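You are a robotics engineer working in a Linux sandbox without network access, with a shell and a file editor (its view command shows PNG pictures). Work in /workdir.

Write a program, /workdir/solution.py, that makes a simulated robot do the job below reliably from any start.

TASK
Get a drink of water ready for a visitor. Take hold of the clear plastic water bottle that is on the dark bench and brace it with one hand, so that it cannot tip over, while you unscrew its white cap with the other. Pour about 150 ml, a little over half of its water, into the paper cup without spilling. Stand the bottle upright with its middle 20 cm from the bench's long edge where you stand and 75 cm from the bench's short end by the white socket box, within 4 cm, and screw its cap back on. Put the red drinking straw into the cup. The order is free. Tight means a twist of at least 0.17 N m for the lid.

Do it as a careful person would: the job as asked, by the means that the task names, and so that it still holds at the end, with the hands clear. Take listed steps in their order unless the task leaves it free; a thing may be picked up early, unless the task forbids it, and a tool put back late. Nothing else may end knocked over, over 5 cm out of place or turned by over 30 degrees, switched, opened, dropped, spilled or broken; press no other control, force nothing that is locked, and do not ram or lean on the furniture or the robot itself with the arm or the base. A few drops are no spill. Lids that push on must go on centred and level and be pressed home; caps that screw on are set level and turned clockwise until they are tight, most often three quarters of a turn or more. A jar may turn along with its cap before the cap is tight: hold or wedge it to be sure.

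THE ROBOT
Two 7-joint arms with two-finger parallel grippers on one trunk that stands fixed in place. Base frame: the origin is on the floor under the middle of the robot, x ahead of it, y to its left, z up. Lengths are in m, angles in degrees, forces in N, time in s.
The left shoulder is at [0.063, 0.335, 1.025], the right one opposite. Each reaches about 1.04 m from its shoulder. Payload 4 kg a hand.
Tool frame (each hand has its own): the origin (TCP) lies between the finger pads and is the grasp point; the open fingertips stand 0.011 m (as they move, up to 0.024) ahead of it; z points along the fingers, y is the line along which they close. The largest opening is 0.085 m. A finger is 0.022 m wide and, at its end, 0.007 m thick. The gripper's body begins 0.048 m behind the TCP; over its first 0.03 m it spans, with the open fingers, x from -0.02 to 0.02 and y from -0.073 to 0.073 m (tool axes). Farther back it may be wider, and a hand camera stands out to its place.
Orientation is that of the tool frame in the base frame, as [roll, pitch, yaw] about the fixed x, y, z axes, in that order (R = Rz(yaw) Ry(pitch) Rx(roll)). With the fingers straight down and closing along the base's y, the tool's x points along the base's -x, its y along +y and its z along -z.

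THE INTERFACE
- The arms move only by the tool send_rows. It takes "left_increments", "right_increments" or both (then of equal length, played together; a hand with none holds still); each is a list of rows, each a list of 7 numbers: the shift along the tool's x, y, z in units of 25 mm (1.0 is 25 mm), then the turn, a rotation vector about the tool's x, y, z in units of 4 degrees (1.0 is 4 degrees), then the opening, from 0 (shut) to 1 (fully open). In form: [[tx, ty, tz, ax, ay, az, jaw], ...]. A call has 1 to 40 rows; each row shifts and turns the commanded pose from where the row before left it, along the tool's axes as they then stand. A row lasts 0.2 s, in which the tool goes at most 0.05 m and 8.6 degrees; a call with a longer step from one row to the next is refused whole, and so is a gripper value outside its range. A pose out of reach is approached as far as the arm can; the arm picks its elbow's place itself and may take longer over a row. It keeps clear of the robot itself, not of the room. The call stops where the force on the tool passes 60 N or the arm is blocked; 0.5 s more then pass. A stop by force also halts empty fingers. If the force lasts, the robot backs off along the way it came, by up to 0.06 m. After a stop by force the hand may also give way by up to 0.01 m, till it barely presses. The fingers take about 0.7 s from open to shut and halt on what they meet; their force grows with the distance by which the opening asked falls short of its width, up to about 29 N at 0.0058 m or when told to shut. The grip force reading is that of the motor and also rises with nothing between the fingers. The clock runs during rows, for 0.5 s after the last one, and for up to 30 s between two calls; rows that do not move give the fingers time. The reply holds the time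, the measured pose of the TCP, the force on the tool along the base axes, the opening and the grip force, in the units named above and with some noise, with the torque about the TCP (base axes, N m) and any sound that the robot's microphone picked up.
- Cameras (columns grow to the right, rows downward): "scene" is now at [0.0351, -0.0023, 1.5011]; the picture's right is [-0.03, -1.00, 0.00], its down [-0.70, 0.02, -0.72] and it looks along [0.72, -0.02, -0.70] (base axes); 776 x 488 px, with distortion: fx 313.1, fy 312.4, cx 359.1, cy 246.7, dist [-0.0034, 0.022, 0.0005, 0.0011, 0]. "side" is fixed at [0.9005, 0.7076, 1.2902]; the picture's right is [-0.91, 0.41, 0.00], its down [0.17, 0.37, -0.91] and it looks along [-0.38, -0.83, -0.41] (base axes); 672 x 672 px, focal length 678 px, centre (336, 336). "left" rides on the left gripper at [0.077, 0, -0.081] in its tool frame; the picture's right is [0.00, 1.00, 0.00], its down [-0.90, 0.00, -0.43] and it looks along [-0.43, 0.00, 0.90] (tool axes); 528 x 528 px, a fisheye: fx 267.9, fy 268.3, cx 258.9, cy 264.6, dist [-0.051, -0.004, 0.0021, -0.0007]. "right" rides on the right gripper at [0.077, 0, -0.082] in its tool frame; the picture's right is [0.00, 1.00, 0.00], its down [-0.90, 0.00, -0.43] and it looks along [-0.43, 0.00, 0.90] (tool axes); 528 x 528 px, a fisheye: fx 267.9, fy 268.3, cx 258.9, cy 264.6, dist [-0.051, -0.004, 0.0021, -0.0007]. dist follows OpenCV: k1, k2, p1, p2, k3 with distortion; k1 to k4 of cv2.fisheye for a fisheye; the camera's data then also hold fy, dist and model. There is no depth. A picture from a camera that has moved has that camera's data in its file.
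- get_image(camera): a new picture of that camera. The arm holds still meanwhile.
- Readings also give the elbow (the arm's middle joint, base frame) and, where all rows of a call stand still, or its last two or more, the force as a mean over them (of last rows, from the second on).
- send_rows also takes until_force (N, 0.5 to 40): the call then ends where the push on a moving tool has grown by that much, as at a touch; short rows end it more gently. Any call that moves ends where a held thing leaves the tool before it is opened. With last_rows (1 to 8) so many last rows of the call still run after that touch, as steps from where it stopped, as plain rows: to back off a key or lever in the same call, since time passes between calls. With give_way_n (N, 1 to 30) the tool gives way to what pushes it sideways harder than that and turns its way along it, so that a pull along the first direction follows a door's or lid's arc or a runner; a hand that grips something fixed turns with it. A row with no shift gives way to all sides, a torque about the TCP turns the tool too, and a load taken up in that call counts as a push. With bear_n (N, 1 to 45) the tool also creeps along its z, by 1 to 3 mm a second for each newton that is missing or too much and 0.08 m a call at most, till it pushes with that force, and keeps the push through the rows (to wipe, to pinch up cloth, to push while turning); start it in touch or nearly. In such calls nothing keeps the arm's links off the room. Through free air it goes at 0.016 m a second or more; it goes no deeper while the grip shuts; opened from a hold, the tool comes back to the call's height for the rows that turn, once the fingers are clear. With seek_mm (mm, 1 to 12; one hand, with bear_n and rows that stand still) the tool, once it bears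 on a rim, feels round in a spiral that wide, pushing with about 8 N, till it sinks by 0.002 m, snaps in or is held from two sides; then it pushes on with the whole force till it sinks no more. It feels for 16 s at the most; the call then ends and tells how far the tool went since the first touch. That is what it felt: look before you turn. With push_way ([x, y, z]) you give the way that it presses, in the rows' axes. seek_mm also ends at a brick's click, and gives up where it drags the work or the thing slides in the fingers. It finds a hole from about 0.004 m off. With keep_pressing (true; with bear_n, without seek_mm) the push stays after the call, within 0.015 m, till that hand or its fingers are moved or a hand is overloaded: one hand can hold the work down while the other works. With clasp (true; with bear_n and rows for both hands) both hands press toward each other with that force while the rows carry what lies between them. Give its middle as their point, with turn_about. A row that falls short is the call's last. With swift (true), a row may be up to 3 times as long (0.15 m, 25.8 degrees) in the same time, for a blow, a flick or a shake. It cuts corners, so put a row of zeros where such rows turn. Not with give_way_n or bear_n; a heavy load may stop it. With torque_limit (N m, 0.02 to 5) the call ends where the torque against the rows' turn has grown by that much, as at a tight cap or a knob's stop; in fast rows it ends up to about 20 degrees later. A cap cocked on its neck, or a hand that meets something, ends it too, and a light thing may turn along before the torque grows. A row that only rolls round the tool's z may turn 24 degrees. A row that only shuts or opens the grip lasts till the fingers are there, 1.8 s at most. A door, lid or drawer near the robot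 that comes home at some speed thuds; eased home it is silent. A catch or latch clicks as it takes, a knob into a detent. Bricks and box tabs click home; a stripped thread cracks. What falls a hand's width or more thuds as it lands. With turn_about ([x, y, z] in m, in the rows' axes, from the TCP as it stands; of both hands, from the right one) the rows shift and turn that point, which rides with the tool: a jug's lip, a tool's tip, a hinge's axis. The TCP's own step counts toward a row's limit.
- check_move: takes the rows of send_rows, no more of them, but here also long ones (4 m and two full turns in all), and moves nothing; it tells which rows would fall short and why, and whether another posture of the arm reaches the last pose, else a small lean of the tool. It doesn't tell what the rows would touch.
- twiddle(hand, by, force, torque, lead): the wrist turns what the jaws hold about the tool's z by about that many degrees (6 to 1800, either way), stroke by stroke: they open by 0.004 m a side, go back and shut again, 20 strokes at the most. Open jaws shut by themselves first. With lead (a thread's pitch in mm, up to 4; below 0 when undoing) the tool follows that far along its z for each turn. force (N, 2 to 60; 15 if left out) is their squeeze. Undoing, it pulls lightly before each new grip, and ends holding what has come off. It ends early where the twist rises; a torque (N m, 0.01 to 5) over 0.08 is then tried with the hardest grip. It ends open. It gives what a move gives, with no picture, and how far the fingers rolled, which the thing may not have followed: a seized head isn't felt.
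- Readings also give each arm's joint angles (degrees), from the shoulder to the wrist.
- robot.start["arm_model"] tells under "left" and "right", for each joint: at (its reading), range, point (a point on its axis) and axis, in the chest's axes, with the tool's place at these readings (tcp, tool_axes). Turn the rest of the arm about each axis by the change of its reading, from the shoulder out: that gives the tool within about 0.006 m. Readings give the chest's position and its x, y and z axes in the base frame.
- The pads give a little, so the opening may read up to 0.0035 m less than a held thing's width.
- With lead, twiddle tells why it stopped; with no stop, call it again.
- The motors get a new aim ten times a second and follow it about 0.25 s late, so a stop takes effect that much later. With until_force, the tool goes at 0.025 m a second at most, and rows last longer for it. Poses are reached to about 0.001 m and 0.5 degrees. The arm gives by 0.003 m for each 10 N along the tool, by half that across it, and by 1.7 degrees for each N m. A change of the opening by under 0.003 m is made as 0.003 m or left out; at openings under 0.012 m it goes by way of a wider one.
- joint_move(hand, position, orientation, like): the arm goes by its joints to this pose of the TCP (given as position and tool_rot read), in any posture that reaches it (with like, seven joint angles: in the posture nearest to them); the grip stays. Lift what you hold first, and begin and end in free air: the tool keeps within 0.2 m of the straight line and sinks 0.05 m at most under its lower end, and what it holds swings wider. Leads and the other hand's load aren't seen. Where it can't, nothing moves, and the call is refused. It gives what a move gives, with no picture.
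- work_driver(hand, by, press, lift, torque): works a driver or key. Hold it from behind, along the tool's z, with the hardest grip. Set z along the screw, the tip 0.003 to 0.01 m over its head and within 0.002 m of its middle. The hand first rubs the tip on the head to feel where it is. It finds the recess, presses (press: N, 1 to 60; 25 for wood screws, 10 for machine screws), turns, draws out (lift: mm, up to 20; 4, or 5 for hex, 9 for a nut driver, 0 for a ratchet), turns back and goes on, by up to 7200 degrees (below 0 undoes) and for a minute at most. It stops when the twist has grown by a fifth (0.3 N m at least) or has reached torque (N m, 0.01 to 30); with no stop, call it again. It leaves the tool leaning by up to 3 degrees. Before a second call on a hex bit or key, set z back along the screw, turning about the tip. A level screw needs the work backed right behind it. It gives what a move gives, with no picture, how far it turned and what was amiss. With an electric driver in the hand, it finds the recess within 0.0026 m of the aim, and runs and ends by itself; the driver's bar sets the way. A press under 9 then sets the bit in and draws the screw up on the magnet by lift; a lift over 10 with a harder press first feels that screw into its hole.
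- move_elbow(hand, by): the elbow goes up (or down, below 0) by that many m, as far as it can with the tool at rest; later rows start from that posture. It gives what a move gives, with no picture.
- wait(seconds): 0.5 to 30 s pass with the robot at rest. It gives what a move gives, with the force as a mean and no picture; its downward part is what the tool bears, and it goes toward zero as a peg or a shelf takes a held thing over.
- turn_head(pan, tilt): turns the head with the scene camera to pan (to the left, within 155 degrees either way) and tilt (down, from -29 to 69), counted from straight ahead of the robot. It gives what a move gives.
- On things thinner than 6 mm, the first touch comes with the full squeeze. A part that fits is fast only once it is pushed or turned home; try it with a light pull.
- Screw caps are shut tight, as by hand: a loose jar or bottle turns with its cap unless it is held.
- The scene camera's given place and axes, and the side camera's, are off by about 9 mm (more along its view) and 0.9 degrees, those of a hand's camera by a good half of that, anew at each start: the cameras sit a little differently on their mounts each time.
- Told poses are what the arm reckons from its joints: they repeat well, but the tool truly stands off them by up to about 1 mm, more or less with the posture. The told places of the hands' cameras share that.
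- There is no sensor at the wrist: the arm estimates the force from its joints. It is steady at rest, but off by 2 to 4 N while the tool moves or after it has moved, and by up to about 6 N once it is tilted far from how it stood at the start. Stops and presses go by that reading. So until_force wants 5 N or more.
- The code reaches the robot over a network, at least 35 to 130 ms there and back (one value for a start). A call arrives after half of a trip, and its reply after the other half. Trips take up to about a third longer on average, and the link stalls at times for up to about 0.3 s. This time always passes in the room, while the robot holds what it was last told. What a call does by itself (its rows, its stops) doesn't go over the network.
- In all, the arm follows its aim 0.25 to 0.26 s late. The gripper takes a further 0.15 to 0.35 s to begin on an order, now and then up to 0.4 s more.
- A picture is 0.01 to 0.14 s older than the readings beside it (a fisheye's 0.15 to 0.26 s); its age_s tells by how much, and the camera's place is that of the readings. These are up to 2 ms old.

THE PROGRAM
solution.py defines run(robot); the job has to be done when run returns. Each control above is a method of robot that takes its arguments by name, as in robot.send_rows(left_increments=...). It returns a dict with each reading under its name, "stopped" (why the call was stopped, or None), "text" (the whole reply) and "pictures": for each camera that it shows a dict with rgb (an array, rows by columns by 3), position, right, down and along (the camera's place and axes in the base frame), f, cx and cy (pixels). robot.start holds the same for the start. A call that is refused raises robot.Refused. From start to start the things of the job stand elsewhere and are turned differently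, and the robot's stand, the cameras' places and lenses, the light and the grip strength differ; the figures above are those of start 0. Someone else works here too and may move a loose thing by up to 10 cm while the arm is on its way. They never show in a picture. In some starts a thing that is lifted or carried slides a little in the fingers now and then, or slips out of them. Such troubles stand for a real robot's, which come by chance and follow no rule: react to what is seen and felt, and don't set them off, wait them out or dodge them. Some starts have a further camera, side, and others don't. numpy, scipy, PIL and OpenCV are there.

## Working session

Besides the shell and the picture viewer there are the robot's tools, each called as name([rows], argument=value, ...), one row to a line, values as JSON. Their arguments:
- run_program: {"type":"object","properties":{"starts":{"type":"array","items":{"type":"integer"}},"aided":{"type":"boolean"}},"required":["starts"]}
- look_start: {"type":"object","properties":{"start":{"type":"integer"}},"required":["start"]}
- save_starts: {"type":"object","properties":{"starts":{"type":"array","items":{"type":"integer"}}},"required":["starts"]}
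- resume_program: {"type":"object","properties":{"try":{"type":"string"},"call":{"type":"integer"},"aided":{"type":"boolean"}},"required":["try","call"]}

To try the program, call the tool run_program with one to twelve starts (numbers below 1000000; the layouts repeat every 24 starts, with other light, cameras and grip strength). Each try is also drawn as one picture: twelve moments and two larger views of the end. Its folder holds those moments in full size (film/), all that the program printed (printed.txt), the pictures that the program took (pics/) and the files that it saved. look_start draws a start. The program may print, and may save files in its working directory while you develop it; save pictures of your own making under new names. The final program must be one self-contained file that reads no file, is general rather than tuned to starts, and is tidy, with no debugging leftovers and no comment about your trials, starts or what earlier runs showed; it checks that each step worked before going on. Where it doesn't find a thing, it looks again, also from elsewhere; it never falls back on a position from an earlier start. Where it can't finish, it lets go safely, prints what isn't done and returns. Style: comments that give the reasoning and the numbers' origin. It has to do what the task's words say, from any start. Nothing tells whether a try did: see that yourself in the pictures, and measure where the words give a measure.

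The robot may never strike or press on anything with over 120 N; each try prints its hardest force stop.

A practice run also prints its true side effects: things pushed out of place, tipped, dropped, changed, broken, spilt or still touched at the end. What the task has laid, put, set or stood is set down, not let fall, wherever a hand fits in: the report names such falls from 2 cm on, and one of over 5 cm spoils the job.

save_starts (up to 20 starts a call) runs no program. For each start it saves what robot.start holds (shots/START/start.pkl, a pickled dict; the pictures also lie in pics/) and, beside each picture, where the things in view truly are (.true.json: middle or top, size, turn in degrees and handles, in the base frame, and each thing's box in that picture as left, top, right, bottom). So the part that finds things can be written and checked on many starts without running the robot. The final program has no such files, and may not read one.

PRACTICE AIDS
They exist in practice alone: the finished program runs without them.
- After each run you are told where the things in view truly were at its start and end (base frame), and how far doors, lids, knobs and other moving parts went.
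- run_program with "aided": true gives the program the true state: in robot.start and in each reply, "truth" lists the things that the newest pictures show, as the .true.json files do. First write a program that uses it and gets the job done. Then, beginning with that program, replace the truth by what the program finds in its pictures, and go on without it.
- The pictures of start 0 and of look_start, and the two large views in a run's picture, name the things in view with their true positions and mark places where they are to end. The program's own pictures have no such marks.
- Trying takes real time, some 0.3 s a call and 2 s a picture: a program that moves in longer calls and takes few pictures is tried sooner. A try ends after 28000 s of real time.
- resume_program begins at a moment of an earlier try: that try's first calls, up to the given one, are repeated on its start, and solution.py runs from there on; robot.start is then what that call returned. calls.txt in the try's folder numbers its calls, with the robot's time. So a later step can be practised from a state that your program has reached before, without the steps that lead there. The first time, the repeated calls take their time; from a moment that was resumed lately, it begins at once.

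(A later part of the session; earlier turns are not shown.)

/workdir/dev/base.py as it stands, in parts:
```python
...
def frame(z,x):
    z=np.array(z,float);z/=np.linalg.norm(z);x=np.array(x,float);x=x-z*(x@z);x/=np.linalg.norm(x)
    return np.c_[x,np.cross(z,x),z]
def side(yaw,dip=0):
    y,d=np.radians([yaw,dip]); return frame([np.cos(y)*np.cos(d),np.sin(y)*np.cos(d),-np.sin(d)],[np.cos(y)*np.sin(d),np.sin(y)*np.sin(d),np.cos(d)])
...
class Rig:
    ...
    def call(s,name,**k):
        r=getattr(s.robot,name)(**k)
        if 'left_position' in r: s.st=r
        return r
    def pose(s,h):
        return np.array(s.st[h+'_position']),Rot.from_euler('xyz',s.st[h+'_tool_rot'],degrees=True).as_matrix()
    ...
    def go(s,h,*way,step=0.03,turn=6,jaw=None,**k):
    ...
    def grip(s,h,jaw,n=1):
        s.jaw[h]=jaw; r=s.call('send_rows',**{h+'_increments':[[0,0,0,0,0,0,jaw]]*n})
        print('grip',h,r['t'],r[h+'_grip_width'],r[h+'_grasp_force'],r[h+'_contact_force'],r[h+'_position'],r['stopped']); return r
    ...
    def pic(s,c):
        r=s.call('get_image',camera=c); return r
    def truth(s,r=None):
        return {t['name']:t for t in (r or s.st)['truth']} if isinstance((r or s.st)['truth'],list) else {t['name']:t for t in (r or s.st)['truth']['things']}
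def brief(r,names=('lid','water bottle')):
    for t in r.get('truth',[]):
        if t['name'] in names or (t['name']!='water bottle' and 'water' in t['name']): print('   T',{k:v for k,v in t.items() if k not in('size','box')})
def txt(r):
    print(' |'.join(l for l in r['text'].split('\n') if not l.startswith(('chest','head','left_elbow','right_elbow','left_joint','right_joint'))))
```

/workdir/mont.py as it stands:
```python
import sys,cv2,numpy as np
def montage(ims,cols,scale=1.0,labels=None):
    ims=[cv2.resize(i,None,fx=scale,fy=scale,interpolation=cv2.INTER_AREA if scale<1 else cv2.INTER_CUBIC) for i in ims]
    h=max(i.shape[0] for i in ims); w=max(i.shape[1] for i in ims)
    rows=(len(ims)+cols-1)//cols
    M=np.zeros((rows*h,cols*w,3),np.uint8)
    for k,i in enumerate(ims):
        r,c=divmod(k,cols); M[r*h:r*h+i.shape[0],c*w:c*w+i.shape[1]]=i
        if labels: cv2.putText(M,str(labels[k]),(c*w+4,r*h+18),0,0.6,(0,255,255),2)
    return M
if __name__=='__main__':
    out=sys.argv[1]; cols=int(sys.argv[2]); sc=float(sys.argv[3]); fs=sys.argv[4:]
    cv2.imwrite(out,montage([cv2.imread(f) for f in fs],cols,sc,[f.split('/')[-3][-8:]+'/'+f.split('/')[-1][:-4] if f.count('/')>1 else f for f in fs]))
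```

```bash
cd /workdir; cut -c1-190 runs/006_start0/printed.txt | grep -v "paper cup" | head -48; ls runs/006_start0/pics/*.png | xargs -n1 basename | tr '\n' ' '; P=runs/006_start0/pics; python3 mont.py v/a.png 4 0.8 $(ls $P/*left.png | tail -n +2 | head -11) $(ls $P/*right.png | sed -n 7p)
```

```text
go left t 92.8 [0.5488 0.3996 1.1503] err [-1.2 -0.4  0.3] [-0.   0.1 -0. ] q [4.4, 26.4, 24.8, 54.4, -11.0, 101.0, -144.0] F [-1.1, -0.8, -0.1] w 0.0315 28.9
grip right 94.4 0.0568 11.9 [2.0, 0.0, 1.4] [0.7162, 0.3392, 0.8773] None
go right t 95.7 [0.7151 0.3395 0.907 ] err [-1.1  0.3 -0.3] None q [67.7, 85.3, 56.2, 61.6, -13.3, -41.1, -46.6] F [0.4, -0.3, -3.3] w 0.0568 11.5
t: 98.0 |left_position: [0.5493, 0.3993, 1.15] |left_tool_rot: [180.0, 0.1, 159.9] |left_contact_force: [-1.2, -0.9, 0.0] |left_ft_torque: [0.01, -0.31, 0.07] |left_grip_width: 0.0315 |left_
[51.3, 75.6, 13.2, 60.4, -3.8, -45.3, -9.9] [0.3191, -0.0151, 1.1282]
go right t 103.2 [ 0.763  -0.1085  0.9081] err [-0.8097  0.3139 -0.2   ] [-0.1   -0.13   0.152] q [39.1, 64.5, 18.9, 105.5, -25.7, -72.8, -10.3] F [1.7, 1.9, -2.6] w 0.0568 10.1
go left t 108.2 [0.5495 0.2463 1.2288] err [ -0.5  46.3 -21.2] [ 0.5467 -0.9332 36.894 ] q [11.5, 30.7, 6.2, 30.4, -3.8, 117.9, -44.9] F [-0.9, 0.1, -0.1] w 0.0315 28.4
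go left t 112.4 [ 0.6146 -0.1412  1.1642] err [-5.4 28.8  4.2] [-0.7983  1.007   4.5865] q [44.2, 54.2, 1.7, 2.3, 7.9, 99.7, -13.7] F [-1.6, 1.0, -1.9] w 0.0312 28.7
go right t 118.2 [ 0.7612 -0.0649  0.9005] err [1.1919 0.4616 0.6415] [ 0.2686 -0.1881  0.0997] q [26.4, 65.1, -7.1, 100.5, -25.0, -79.3, -57.9] F [0.0, 0.3, -4.3] w 0.0565 9.7
go right t 120.6 [ 0.76   -0.0637  0.9021] err [ 0.1334  0.0452 -0.5758] [-0.4546  0.1913 -0.3007] q [25.4, 65.3, -8.5, 100.8, -23.7, -80.4, -61.6] F [0.6, -0.7, -2.5] w 0.0565 9.5
74 [0.62, -0.65, -2.46] [-0.15, 0.15, -0.01] None
   T {'name': 'water bottle', 'centre': [0.758, -0.071, 0.904], 'yaw': -160.0, 'tilt': 74, 'foot_top_z': [0.833, 0.975]}
go right t 125.6 [ 0.7598 -0.0631  0.9066] err [-0.0139  0.0417 -0.0222] [-0.0513 -0.1938  0.2002] q [25.3, 64.7, -9.3, 100.8, -24.5, -80.0, -62.1] F [2.0, -0.9, -3.7] w 0.0565 9.9
76 [2.04, -0.94, -3.7] [0.03, 0.03, -0.13] None
   T {'name': 'water bottle', 'centre': [0.758, -0.07, 0.908], 'yaw': -162.0, 'tilt': 76, 'foot_top_z': [0.84, 0.977]}
go right t 130.8 [ 0.76   -0.0631  0.9112] err [ 0.2269 -0.4241  0.6127] [ 0.1207 -0.0977 -0.1001] q [24.7, 64.0, -10.1, 101.0, -24.4, -79.7, -63.5] F [1.3, -1.0, -2.9] w 0.0565 9.6
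78 [1.24, -1.01, -2.86] [-0.09, -0.08, 0.05] None
   T {'name': 'water bottle', 'centre': [0.758, -0.07, 0.912], 'yaw': -164.0, 'tilt': 78, 'foot_top_z': [0.847, 0.977]}
go right t 136.0 [ 0.7601 -0.062   0.9146] err [0.3556 0.3482 0.0337] [-0.1347  0.197  -0.0002] q [24.2, 63.8, -10.7, 101.2, -23.8, -79.9, -65.0] F [2.1, -0.2, -3.5] w 0.0565 9.8
80 [2.08, -0.19, -3.53] [-0.15, 0.08, -0.18] None
   T {'name': 'water bottle', 'centre': [0.758, -0.069, 0.915], 'yaw': -166.0, 'tilt': 80, 'foot_top_z': [0.853, 0.977]}
go right t 141.2 [ 0.7598 -0.062   0.9189] err [0.0721 0.159  0.3456] [-0.0275  0.1981 -0.2   ] q [23.6, 63.3, -11.6, 101.4, -23.7, -79.7, -66.5] F [0.7, 0.1, -4.3] w 0.0565 9.5
82 [0.64, 0.11, -4.28] [0.06, -0.04, -0.2] None
   T {'name': 'water bottle', 'centre': [0.758, -0.069, 0.919], 'yaw': -168.0, 'tilt': 82, 'foot_top_z': [0.861, 0.978]}
go right t 146.2 [ 0.7595 -0.0627  0.9221] err [-0.2235 -0.5914 -0.4466] [ 0.2105 -0.0995 -0.0002] q [23.3, 62.8, -12.4, 101.6, -24.2, -79.5, -67.4] F [0.3, -0.6, -1.9] w 0.0565 10.1
84 [0.33, -0.52, -1.9] [0.07, 0.38, -0.09] None
   T {'name': 'water bottle', 'centre': [0.757, -0.07, 0.923], 'yaw': -170.0, 'tilt': 84, 'foot_top_z': [0.867, 0.978]}
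go right t 151.4 [ 0.7596 -0.0628  0.9263] err [-0.1312 -0.603  -0.2382] [ 0.0138 -0.1995 -0.1   ] q [22.8, 62.5, -13.1, 101.7, -24.0, -79.7, -68.9] F [1.7, -1.0, -3.4] w 0.0565 9.4
86 [1.67, -0.94, -3.3] [-0.09, -0.01, -0.19] None
   T {'name': 'water bottle', 'centre': [0.757, -0.07, 0.926], 'yaw': -172.0, 'tilt': 86, 'foot_top_z': [0.874, 0.979]}
go right t 156.4 [ 0.7595 -0.062   0.931 ] err [-0.2511  0.4242  0.4757] [-0.1962 -0.0994  0.3002] q [22.5, 62.2, -13.7, 101.8, -23.9, -79.8, -69.9] F [1.3, 0.3, -3.8] w 0.0565 9.3
88 [2.28, -0.01, -2.06] [0.08, 0.17, -0.13] None
   T {'name': 'water bottle', 'centre': [0.757, -0.069, 0.931], 'yaw': -174.0, 'tilt': 88, 'foot_top_z': [0.882, 0.98]}
go right t 161.6 [ 0.7599 -0.0628  0.9342] err [ 0.1169 -0.0103 -0.3   ] [-0.0998 -0.0998  0.2001] q [21.9, 61.8, -14.5, 101.9, -23.7, -79.5, -71.3] F [1.6, 0.9, -4.6] w 0.0565 9.8
90 [1.53, 0.89, -4.47] [-0.06, -0.25, -0.17] None
   T {'name': 'water bottle', 'centre': [0.758, -0.07, 0.934], 'yaw': -176.0, 'tilt': 90, 'foot_top_z': [0.888, 0.98]}
go right t 173.1 [ 0.7641 -0.1088  0.9083] err [0.2903 0.0139 0.    ] [-0.3     0.2176 -0.3357] q [38.2, 64.1, 18.2, 105.6, -24.9, -72.5, -10.3] F [2.3, 2.1, -3.8] w 0.0565 8.3
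071_left.png 073_left.png 074_right.png 077_right.png 079_left.png 081_right.png 084_left.png 086_right.png 088_left.png 090_right.png 093_left.png 095_right.png 098_left.png 100_right.png 102_left.png 104_right.png 107_left.png 109_right.png 111_left.png 113_right.png 116_left.png 117_side.png 118_scene.png 120_left.png 121_right.png 
```

View /workdir/v/a.png

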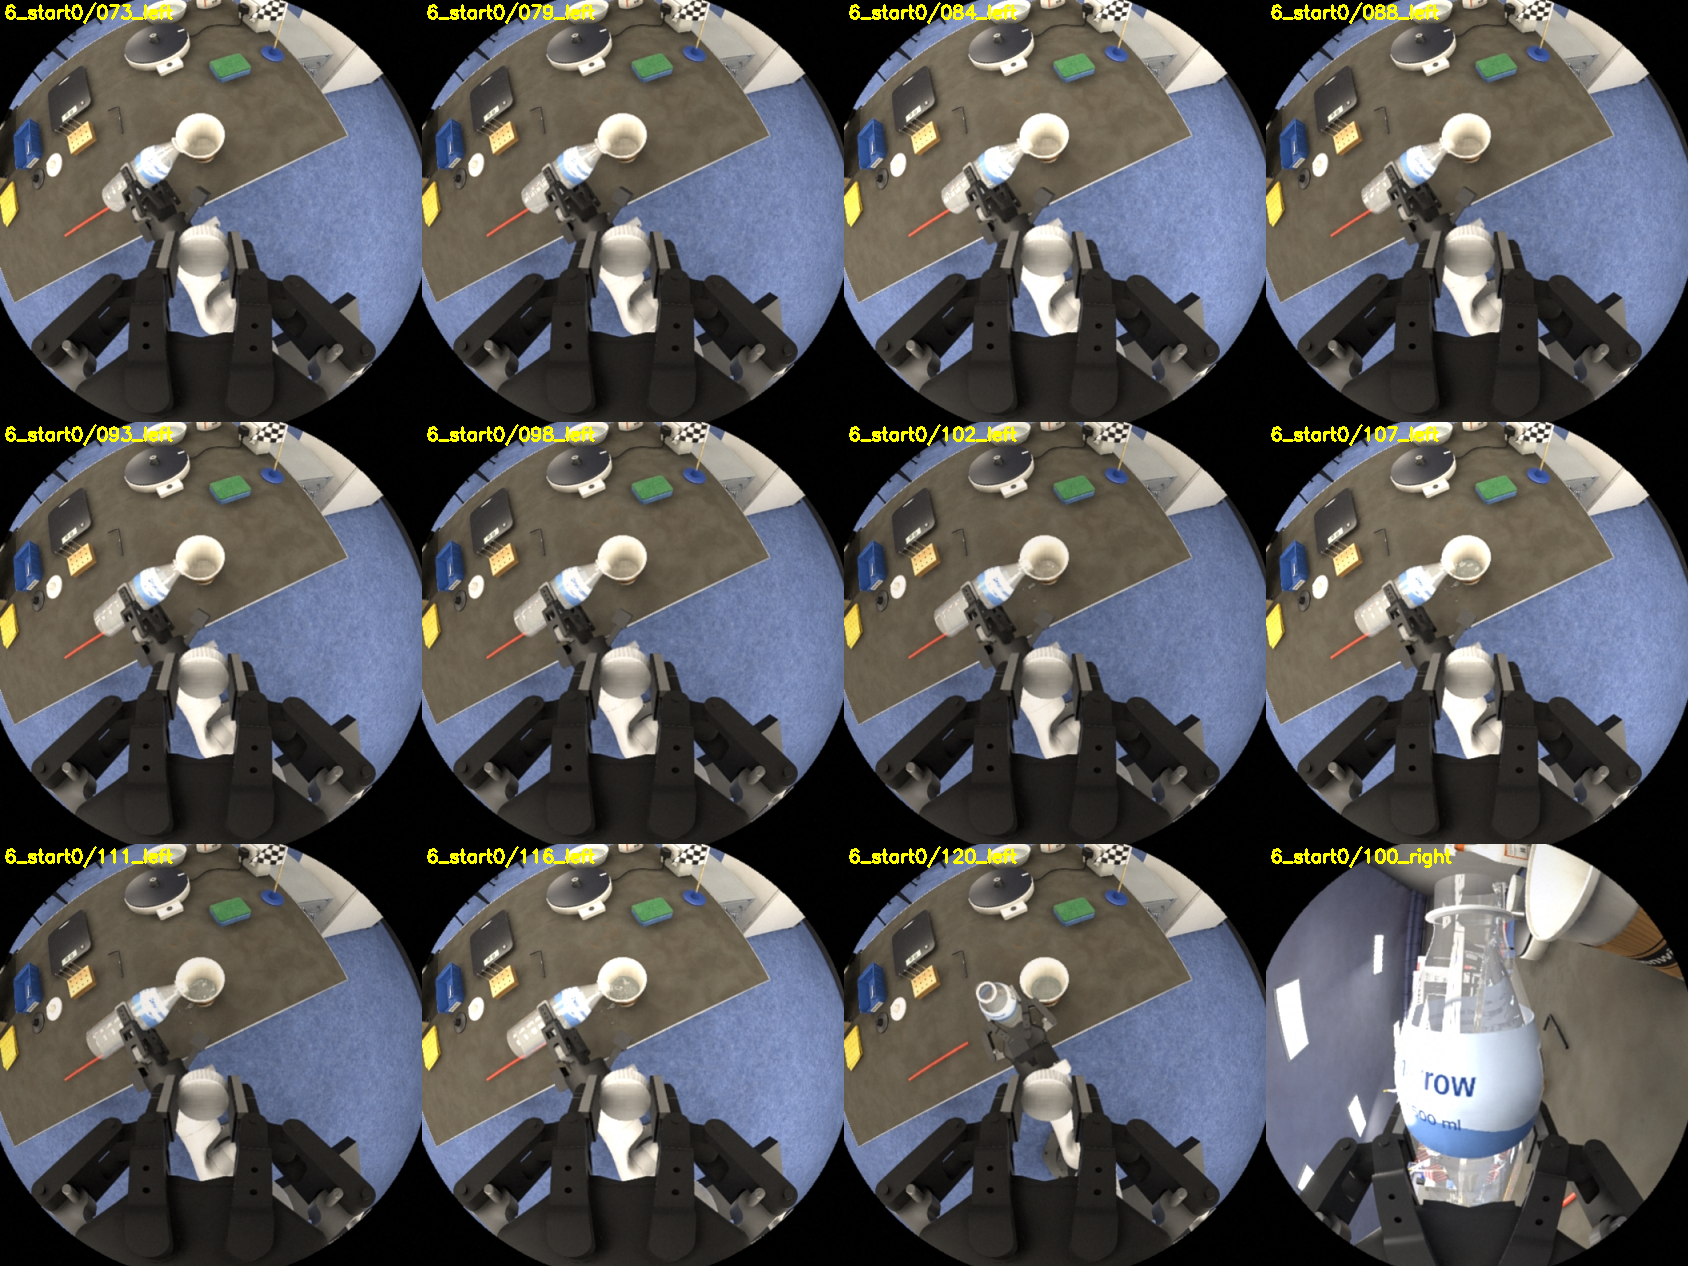

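```bash
cd /workdir; cat > crop.py <<'E'
import cv2,sys
from mont import montage
P='runs/006_start0/pics/'
n=['093','098','102','107','111','116','120']
ims=[cv2.imread(P+k+'_left.png')[130:235,195:300] for k in n]
cv2.imwrite('v/a.png',montage(ims,4,4,n))
n=['095','100','104','109','113']
ims=[cv2.imread(P+k+'_right.png')[0:420,130:430] for k in n]
cv2.imwrite('v/b.png',montage(ims,5,1.25,n))
E
python3 crop.py
```

```text
(no output)
```

View /workdir/v/a.png

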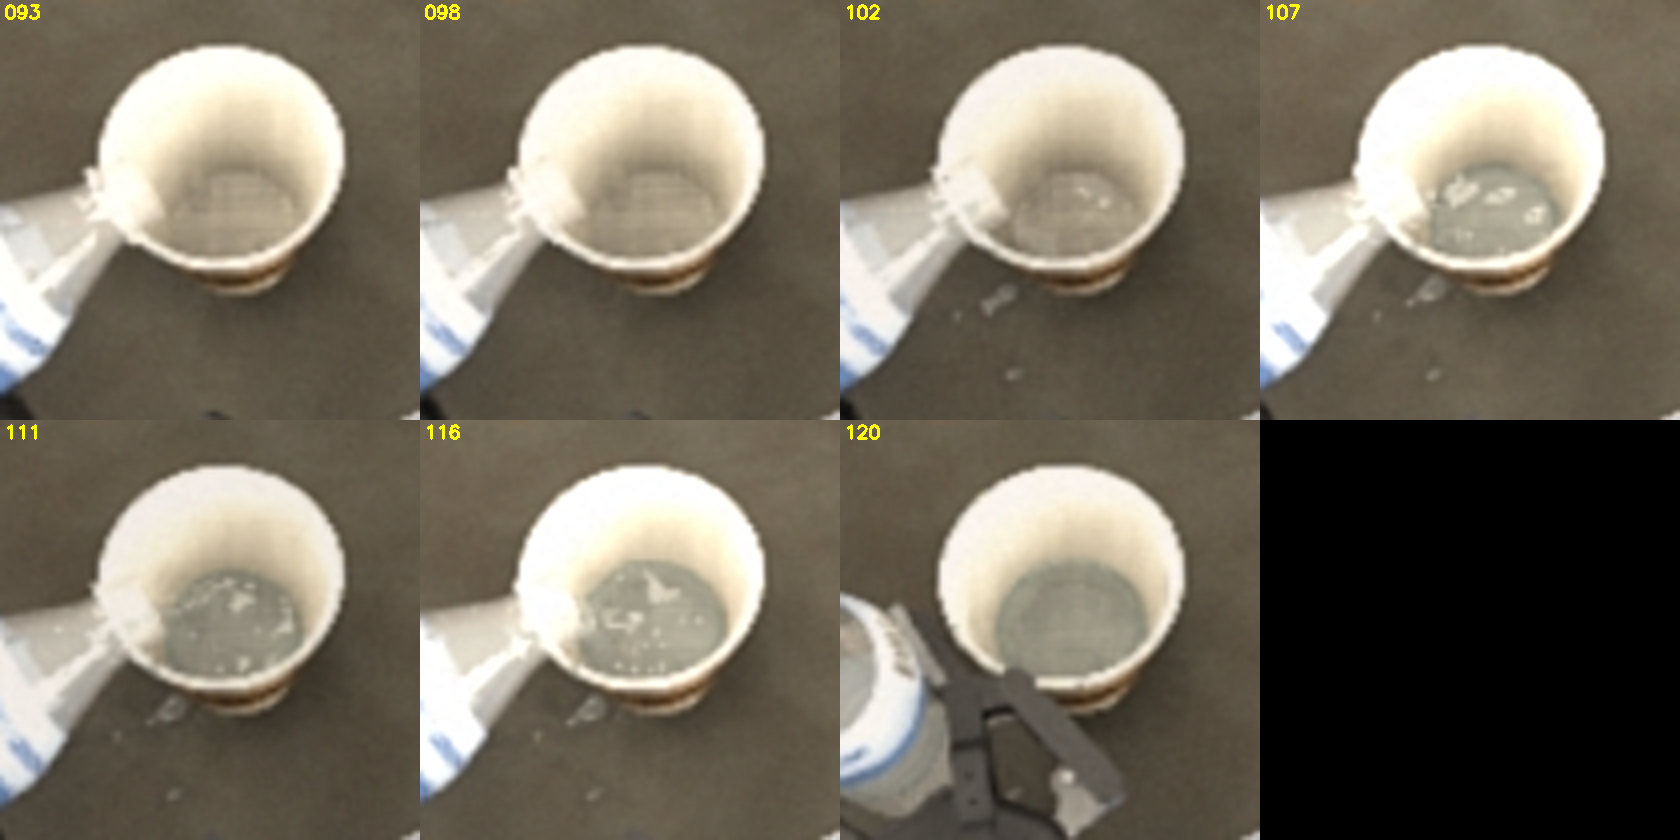

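View /workdir/v/b.png

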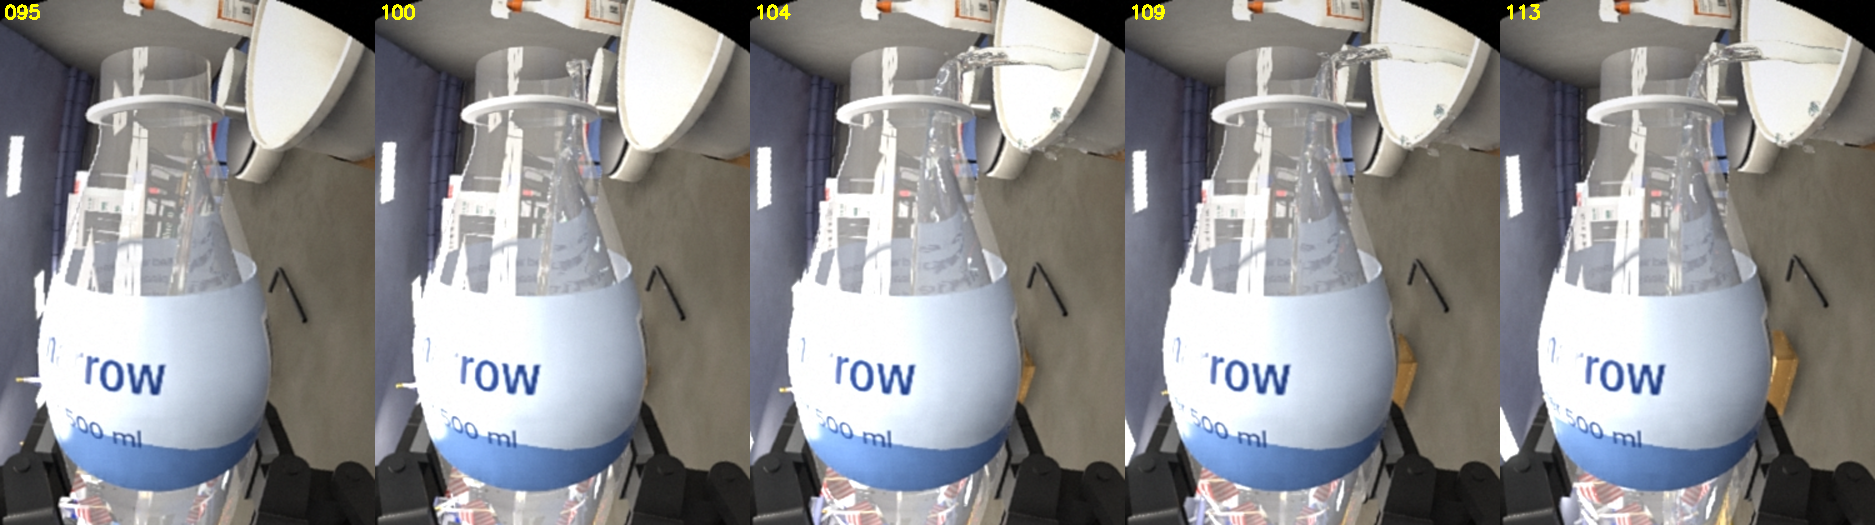

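```bash
cd /workdir && cat > dev/e4.py <<'E'
def run(robot):
    g=Rig(robot); g.jaw['right']=0.054/0.085; g.jaw['left']=0
    D=frame([0,0,-1],[1,0,0])
    g.go('left',([0.6,0.1,1.17],frame([0.2,0,-1],[1,-0.3,0])),([0.62,0.34,1.08],D))
    p,R=g.pose('right')
    g.go('right',(p+[0,0.05,0],R),([0.706,0.34,0.9075],side(45)),step=0.02)
    r=g.go('right',([0.706,0.34,0.872],side(45)),step=0.004,until_force=6); txt(r)
    r=g.pic('left'); brief(r)
    T=g.truth(r); b=np.array(T['water bottle']['centre']); l=np.array(T['lid']['centre']); p,R=g.pose('left'); off=l-p; print(off)
    g.go('left',(np.r_[b[:2]-off[:2],1.03],D),step=0.01)
    r=g.pic('left'); brief(r)
    r=g.go('left',(np.r_[b[:2]-off[:2],1.0],D),step=0.003,until_force=5); txt(r)
    r=g.pic('right'); brief(r)
    r=g.call('send_rows',left_increments=[[0,0,0,0,0,0,0]]*8,bear_n=6); txt(r)
    r=g.pic('right'); brief(r)
    for i in range(3):
        r=g.call('twiddle',hand='left',by=720,force=20,torque=0.3,lead=3); txt(r)
        r=g.pic('right'); brief(r)
        if r['stopped']: break
    g.grip('left',0.0)
    for i in range(8):
        r=g.call('send_rows',left_increments=[[0,0,0,0,0,0.5,0]]); print(r['left_ft_torque'],r['right_ft_torque'],r['left_tool_rot'],r.get('heard'))
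    r=g.pic('right'); brief(r)
    for i in range(14):
        r=g.call('send_rows',left_increments=[[0,0,0,0,0,-0.5,0]]); print(r['left_ft_torque'],r['right_ft_torque'],r['left_tool_rot'],r.get('heard'))
    r=g.pic('right'); brief(r)
E
cat dev/base.py dev/e4.py > solution.py; tail -3 runs/006_start0/calls.txt
```

```text
96 173.1 s send_rows
97 173.1 s get_image
98 173.2 s get_image
```

resume_program(try="006_start0", call=96, aided=true)

```text
start 0: the program ran to its end; ended at 265 s after 41 calls; force stops 0; side effects: water is still touched; water/cap is still touched; picture: runs/007_start0/film.png
truly, at the start (base frame, m): water bottle middle [0.845, -0.024, 0.89], turned -137.0 degrees; paper cup middle [0.771, -0.191, 0.846], turned -167.0 degrees; demo bench top [1.04, 0.09, 0.79], turned -90.0 degrees; drinking straw middle [0.76, 0.137, 0.793], turned 0.0 degrees
truly, at the end (base frame, m): water bottle middle [0.705, 0.338, 0.891], turned -111.0 degrees; paper cup middle [0.775, -0.2, 0.846], turned -160.0 degrees; demo bench top [1.04, 0.09, 0.79], turned -90.0 degrees; drinking straw middle [0.76, 0.137, 0.793], turned 0.0 degrees; lid middle [0.706, 0.338, 0.989], turned 171.0 degrees; flag desk stand middle [0.98, 0.3, 0.806], turned -90.0 degrees; flag desk stand middle [0.975, 0.21, 0.806], turned -90.0 degrees; folded cleaning cloth middle [1.0, 0.52, 0.8], turned -90.0 degrees; locating pin middle [0.998, 0.107, 0.845], turned -90.0 degrees; pin block middle [0.98, 0.08, 0.803], turned -90.0 degrees; locating pin middle [0.998, 0.089, 0.845], turned -90.0 degrees; locating pin middle [0.998, 0.071, 0.845], turned -90.0 degrees; bolt middle [1.115, 0.315, 0.803], turned 0.0 degrees; locating pin middle [0.998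, 0.053, 0.845], turned -90.0 degrees; parts bin middle [1.115, 0.3, 0.822], turned -90.0 degrees; washer middle [1.14, 0.278, 0.795], turned 0.0 degrees
truly, parts that move: turntable plate turns from 0 (shut) to 360 (open) degrees: 0 at the start, 0 to 0 on the way, 0 at the end
t_force: [2.5, -0.6, -0.1] |right_mean force: [2.44, -0.43, -0.17] |right_ft_torque: [-0.12, 0.04, 0.2] |right_grip_width: 0.0568 |right_grasp_force: 11.3 |fingers rolled: 2.0 |strokes: 2 |stopped: the twist at the wrist rose to the torque asked for
   T {'name': 'water bottle', 'centre': [0.705, 0.338, 0.891], 'yaw': -96.0, 'tilt': 1, 'foot_top_z': [0.79, 0.992]}
   T {'name': 'lid', 'centre': [0.706, 0.339, 0.989], 'yaw': 158.0, 'tilt': 1, 'foot_top_z': [0.982, 0.995]}
grip left 247.8 0.0315 29.0 [-1.7, 0.0, 0.5] [0.7069, 0.3386, 1.005] None
[-0.26, -0.29, 0.45] [-0.07, 0.06, -0.28] [-180.0, -0.3, -40.0] None
[-0.2, -0.32, 0.43] [-0.09, 0.14, -0.33] [-180.0, -0.3, -41.9] None
[-0.12, -0.42, 0.58] [-0.01, 0.15, -0.2] [179.9, -0.4, -43.7] None
[-0.1, -0.37, 0.56] [0.01, 0.02, -0.35] [179.9, -0.3, -45.9] None
[-0.37, -0.45, 0.65] [0.08, -0.17, -0.53] [-179.8, -0.3, -48.1] None
[-0.09, -0.5, 0.45] [-0.04, -0.09, -0.18] [-179.9, -0.5, -50.1] None
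[-0.04, -0.52, 0.37] [-0.05, -0.13, -0.25] [-179.9, -0.5, -52.0] None
[-0.16, -0.52, 0.34] [-0.15, 0.05, 0.05] [-179.9, -0.4, -54.1] None
   T {'name': 'water bottle', 'centre': [0.705, 0.338, 0.891], 'yaw': -111.0, 'tilt': 1, 'foot_top_z': [0.79, 0.992]}
   T {'name': 'lid', 'centre': [0.706, 0.339, 0.989], 'yaw': 143.0, 'tilt': 1, 'foot_top_z': [0.982, 0.995]}
[-0.19, -0.43, 0.01] [-0.08, 0.1, 0.06] [-179.8, -0.3, -53.1] None
[-0.27, -0.39, -0.13] [-0.14, 0.11, 0.25] [-179.8, -0.3, -51.5] None
[-0.08, -0.37, -0.17] [-0.13, 0.11, 0.26] [-179.8, -0.3, -49.5] None
[-0.07, -0.4, -0.21] [-0.15, 0.1, 0.24] [-179.8, -0.3, -47.1] None
[-0.06, -0.49, -0.26] [-0.17, 0.1, 0.26] [-179.8, -0.3, -45.5] None
[-0.34, -0.62, -0.17] [-0.15, 0.11, 0.22] [-179.8, -0.3, -43.1] None
[-0.24, -0.58, -0.15] [-0.16, 0.11, 0.18] [-179.8, -0.3, -41.3] None
[-0.07, -0.47, -0.02] [-0.13, 0.11, 0.17] [-179.8, -0.3, -39.2] None
[0.02, -0.42, 0.08] [-0.13, 0.09, 0.14] [-179.7, -0.3, -37.2] None
[-0.12, -0.52, 0.02] [-0.14, 0.09, 0.1] [-179.7, -0.3, -35.0] None
[-0.13, -0.4, 0.03] [-0.14, 0.1, 0.09] [-179.7, -0.3, -33.1] None
[-0.07, -0.39, 0.01] [-0.15, 0.1, 0.07] [-179.7, -0.2, -31.1] None
[-0.01, -0.45, 0.02] [-0.14, 0.11, 0.04] [-179.7, -0.2, -28.8] None
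[-0.01, -0.32, -0.03] [-0.14, 0.1, 0.02] [-179.7, -0.2, -26.9] None
   T {'name': 'water bottle', 'centre': [0.705, 0.338, 0.891], 'yaw': -111.0, 'tilt': 0, 'foot_top_z': [0.79, 0.992]}
   T {'name': 'lid', 'centre': [0.706, 0.338, 0.989], 'yaw': 171.0, 'tilt': 0, 'foot_top_z': [0.983, 0.995]}
```

```bash
cd /workdir; cat runs/007_start0/printed.txt | cut -c1-700 | head -22
```

```text
go left t 176.7 [0.6207 0.3392 1.0788] err [ 0.7 -0.8 -1.2] [0.4 0.  0. ] q [-0.3, 36.0, 2.4, 49.7, -1.8, 94.4, 2.1] F [-1.2, 0.1, 0.8] w 0.0312 28.5
go right t 182.1 [0.7052 0.3401 0.9067] err [-0.8  0.1 -0.8] [ 0.2    -0.1995  0.0136] q [51.3, 74.9, 10.5, 62.4, -5.1, -46.8, -6.6] F [2.3, -1.2, -0.4] w 0.0565 10.6
STOP stopped in row 9 (right hand): the force on the tool changed by as much as was asked; the commanded pose now lies on the row's line, as far along as the tool got
go right t 184.7 [0.7064 0.3403 0.8782] err [0.4 0.3 6.2] [-0.4    -0.172   0.1021] q [51.4, 78.4, 11.8, 60.2, -5.0, -47.9, -8.1] F [1.1, 0.6, 0.9] w 0.0565 10.2
t: 184.7 |left_position: [0.6206, 0.3391, 1.0791] |left_tool_rot: [179.7, 0.0, 0.0] |left_contact_force: [-2.0, 0.0, 0.7] |left_ft_torque: [-0.08, -0.44, 0.06] |left_grip_width: 0.0312 |left_grasp_force: 28.8 |right_position: [0.7064, 0.3403, 0.8782] |right_tool_rot: [30.9, -89.8, -165.5] |right_contact_force: [1.1, 0.6, 0.9] |right_ft_torque: [-0.05, 0.04, 0.06] |right_grip_width: 0.0565 |right_grasp_force: 10.2 |right joints allow a turn about the tool's z of: [310.0, -330.0] |stopped in row 9 (right hand): the force on the tool changed by as much as was asked; the commanded pose now lies on the row's line, as far along as the tool got
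   T {'name': 'water bottle', 'centre': [0.706, 0.34, 0.891], 'yaw': -93.0, 'tilt': 0, 'foot_top_z': [0.79, 0.991]}
   T {'name': 'lid', 'centre': [0.619, 0.339, 1.064], 'yaw': 73.0, 'tilt': 1, 'foot_top_z': [1.058, 1.07]}
[-0.0016 -0.0001 -0.0151]
go left t 187.3 [0.7081 0.34   1.0295] err [ 0.5 -0.1 -0.5] [0.3 0.  0. ] q [-0.6, 54.2, 2.9, 23.2, -2.7, 102.7, 1.7] F [-1.8, 0.4, 0.6] w 0.0312 28.8
   T {'name': 'water bottle', 'centre': [0.706, 0.339, 0.891], 'yaw': -93.0, 'tilt': 0, 'foot_top_z': [0.79, 0.991]}
   T {'name': 'lid', 'centre': [0.707, 0.339, 1.014], 'yaw': 73.0, 'tilt': 1, 'foot_top_z': [1.008, 1.02]}
STOP stopped in row 10 (left hand): the force on the tool changed by as much as was asked; the commanded pose now lies on the row's line, as far along as the tool got
go left t 190.2 [0.7076 0.3395 1.007 ] err [ 0.  -0.6  7. ] [-0.2    -0.1     0.0002] q [-0.1, 52.8, 3.0, 30.4, -2.2, 96.8, 1.7] F [-1.2, 0.3, 0.3] w 0.0312 28.9
t: 190.2 |left_position: [0.7076, 0.3395, 1.007] |left_tool_rot: [-179.8, -0.1, 0.0] |left_contact_force: [-1.2, 0.3, 0.3] |left_ft_torque: [-0.16, -0.34, 0.18] |left_grip_width: 0.0312 |left_grasp_force: 28.9 |right_position: [0.7064, 0.3393, 0.8782] |right_tool_rot: [-105.5, -89.8, -29.2] |right_contact_force: [1.1, 0.0, 1.9] |right_ft_torque: [-0.16, 0.3, -0.03] |right_grip_width: 0.0565 |right_grasp_force: 10.2 |left joints allow a turn about the tool's z of: [180.0, -180.0] |stopped in row 10 (left hand): the force on the tool changed by as much as was asked; the commanded pose now lies on the row's line, as far along as the tool got
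   T {'name': 'water bottle', 'centre': [0.706, 0.339, 0.891], 'yaw': -93.0, 'tilt': 0, 'foot_top_z': [0.79, 0.991]}
   T {'name': 'lid', 'centre': [0.707, 0.339, 0.992], 'yaw': 73.0, 'tilt': 0, 'foot_top_z': [0.986, 0.998]}
t: 192.4 |left_position: [0.7073, 0.3395, 1.007] |left_tool_rot: [-179.8, -0.2, 0.0] |left_contact_force: [-1.7, 0.4, 5.3] |left_mean force: [-1.82, 0.36, 5.1] |left_ft_torque: [-0.15, -0.3, 0.18] |left_grip_width: 0.0312 |left_grasp_force: 29.4 |right_position: [0.7063, 0.3393, 0.8782] |right_tool_rot: [-91.6, -89.9, -43.1] |right_contact_force: [1.1, 0.0, 1.6] |right_mean force: [1.21, 0.06, 1.7] |right_ft_torque: [-0.15, 0.27, -0.02] |right_grip_width: 0.0565 |right_grasp_force: 11.1 |left joints allow a turn about the tool's z of: [180.0, -180.0]
   T {'name': 'water bottle', 'centre': [0.706, 0.339, 0.891], 'yaw': -93.0, 'tilt': 0, 'foot_top_z': [0.79, 0.991]}
   T {'name': 'lid', 'centre': [0.706, 0.339, 0.992], 'yaw': 73.0, 'tilt': 0, 'foot_top_z': [0.985, 0.998]}
t: 222.2 |left_position: [0.7068, 0.3393, 1.0048] |left_tool_rot: [-179.7, -0.3, -32.8] |left_contact_force: [-0.9, 0.4, 0.0] |left_mean force: [-0.85, 0.47, 0.0] |left_ft_torque: [-0.01, -0.36, 0.16] |left_grip_width: 0.0475 |left_grasp_force: 0.1 |right_position: [0.7065, 0.3394, 0.8781] |right_tool_rot: [-109.0, -89.9, -25.7] |right_contact_force: [1.8, 0.9, 0.8] |right_mean force: [1.92, 0.68, 0.84] |right_ft_torque: [0.05, 0.14, 0.1] |right_grip_width: 0.0565 |right_grasp_force: 10.5 |fingers rolled: 250.0 |strokes: 4 |stopped: the twist at the wrist rose to the torque asked for
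   T {'name': 'water bottle', 'centre': [0.706, 0.339, 0.891], 'yaw': -92.0, 'tilt': 0, 'foot_top_z': [0.79, 0.991]}
   T {'name': 'lid', 'centre': [0.706, 0.339, 0.989], 'yaw': 163.0, 'tilt': 0, 'foot_top_z': [0.982, 0.995]}
```

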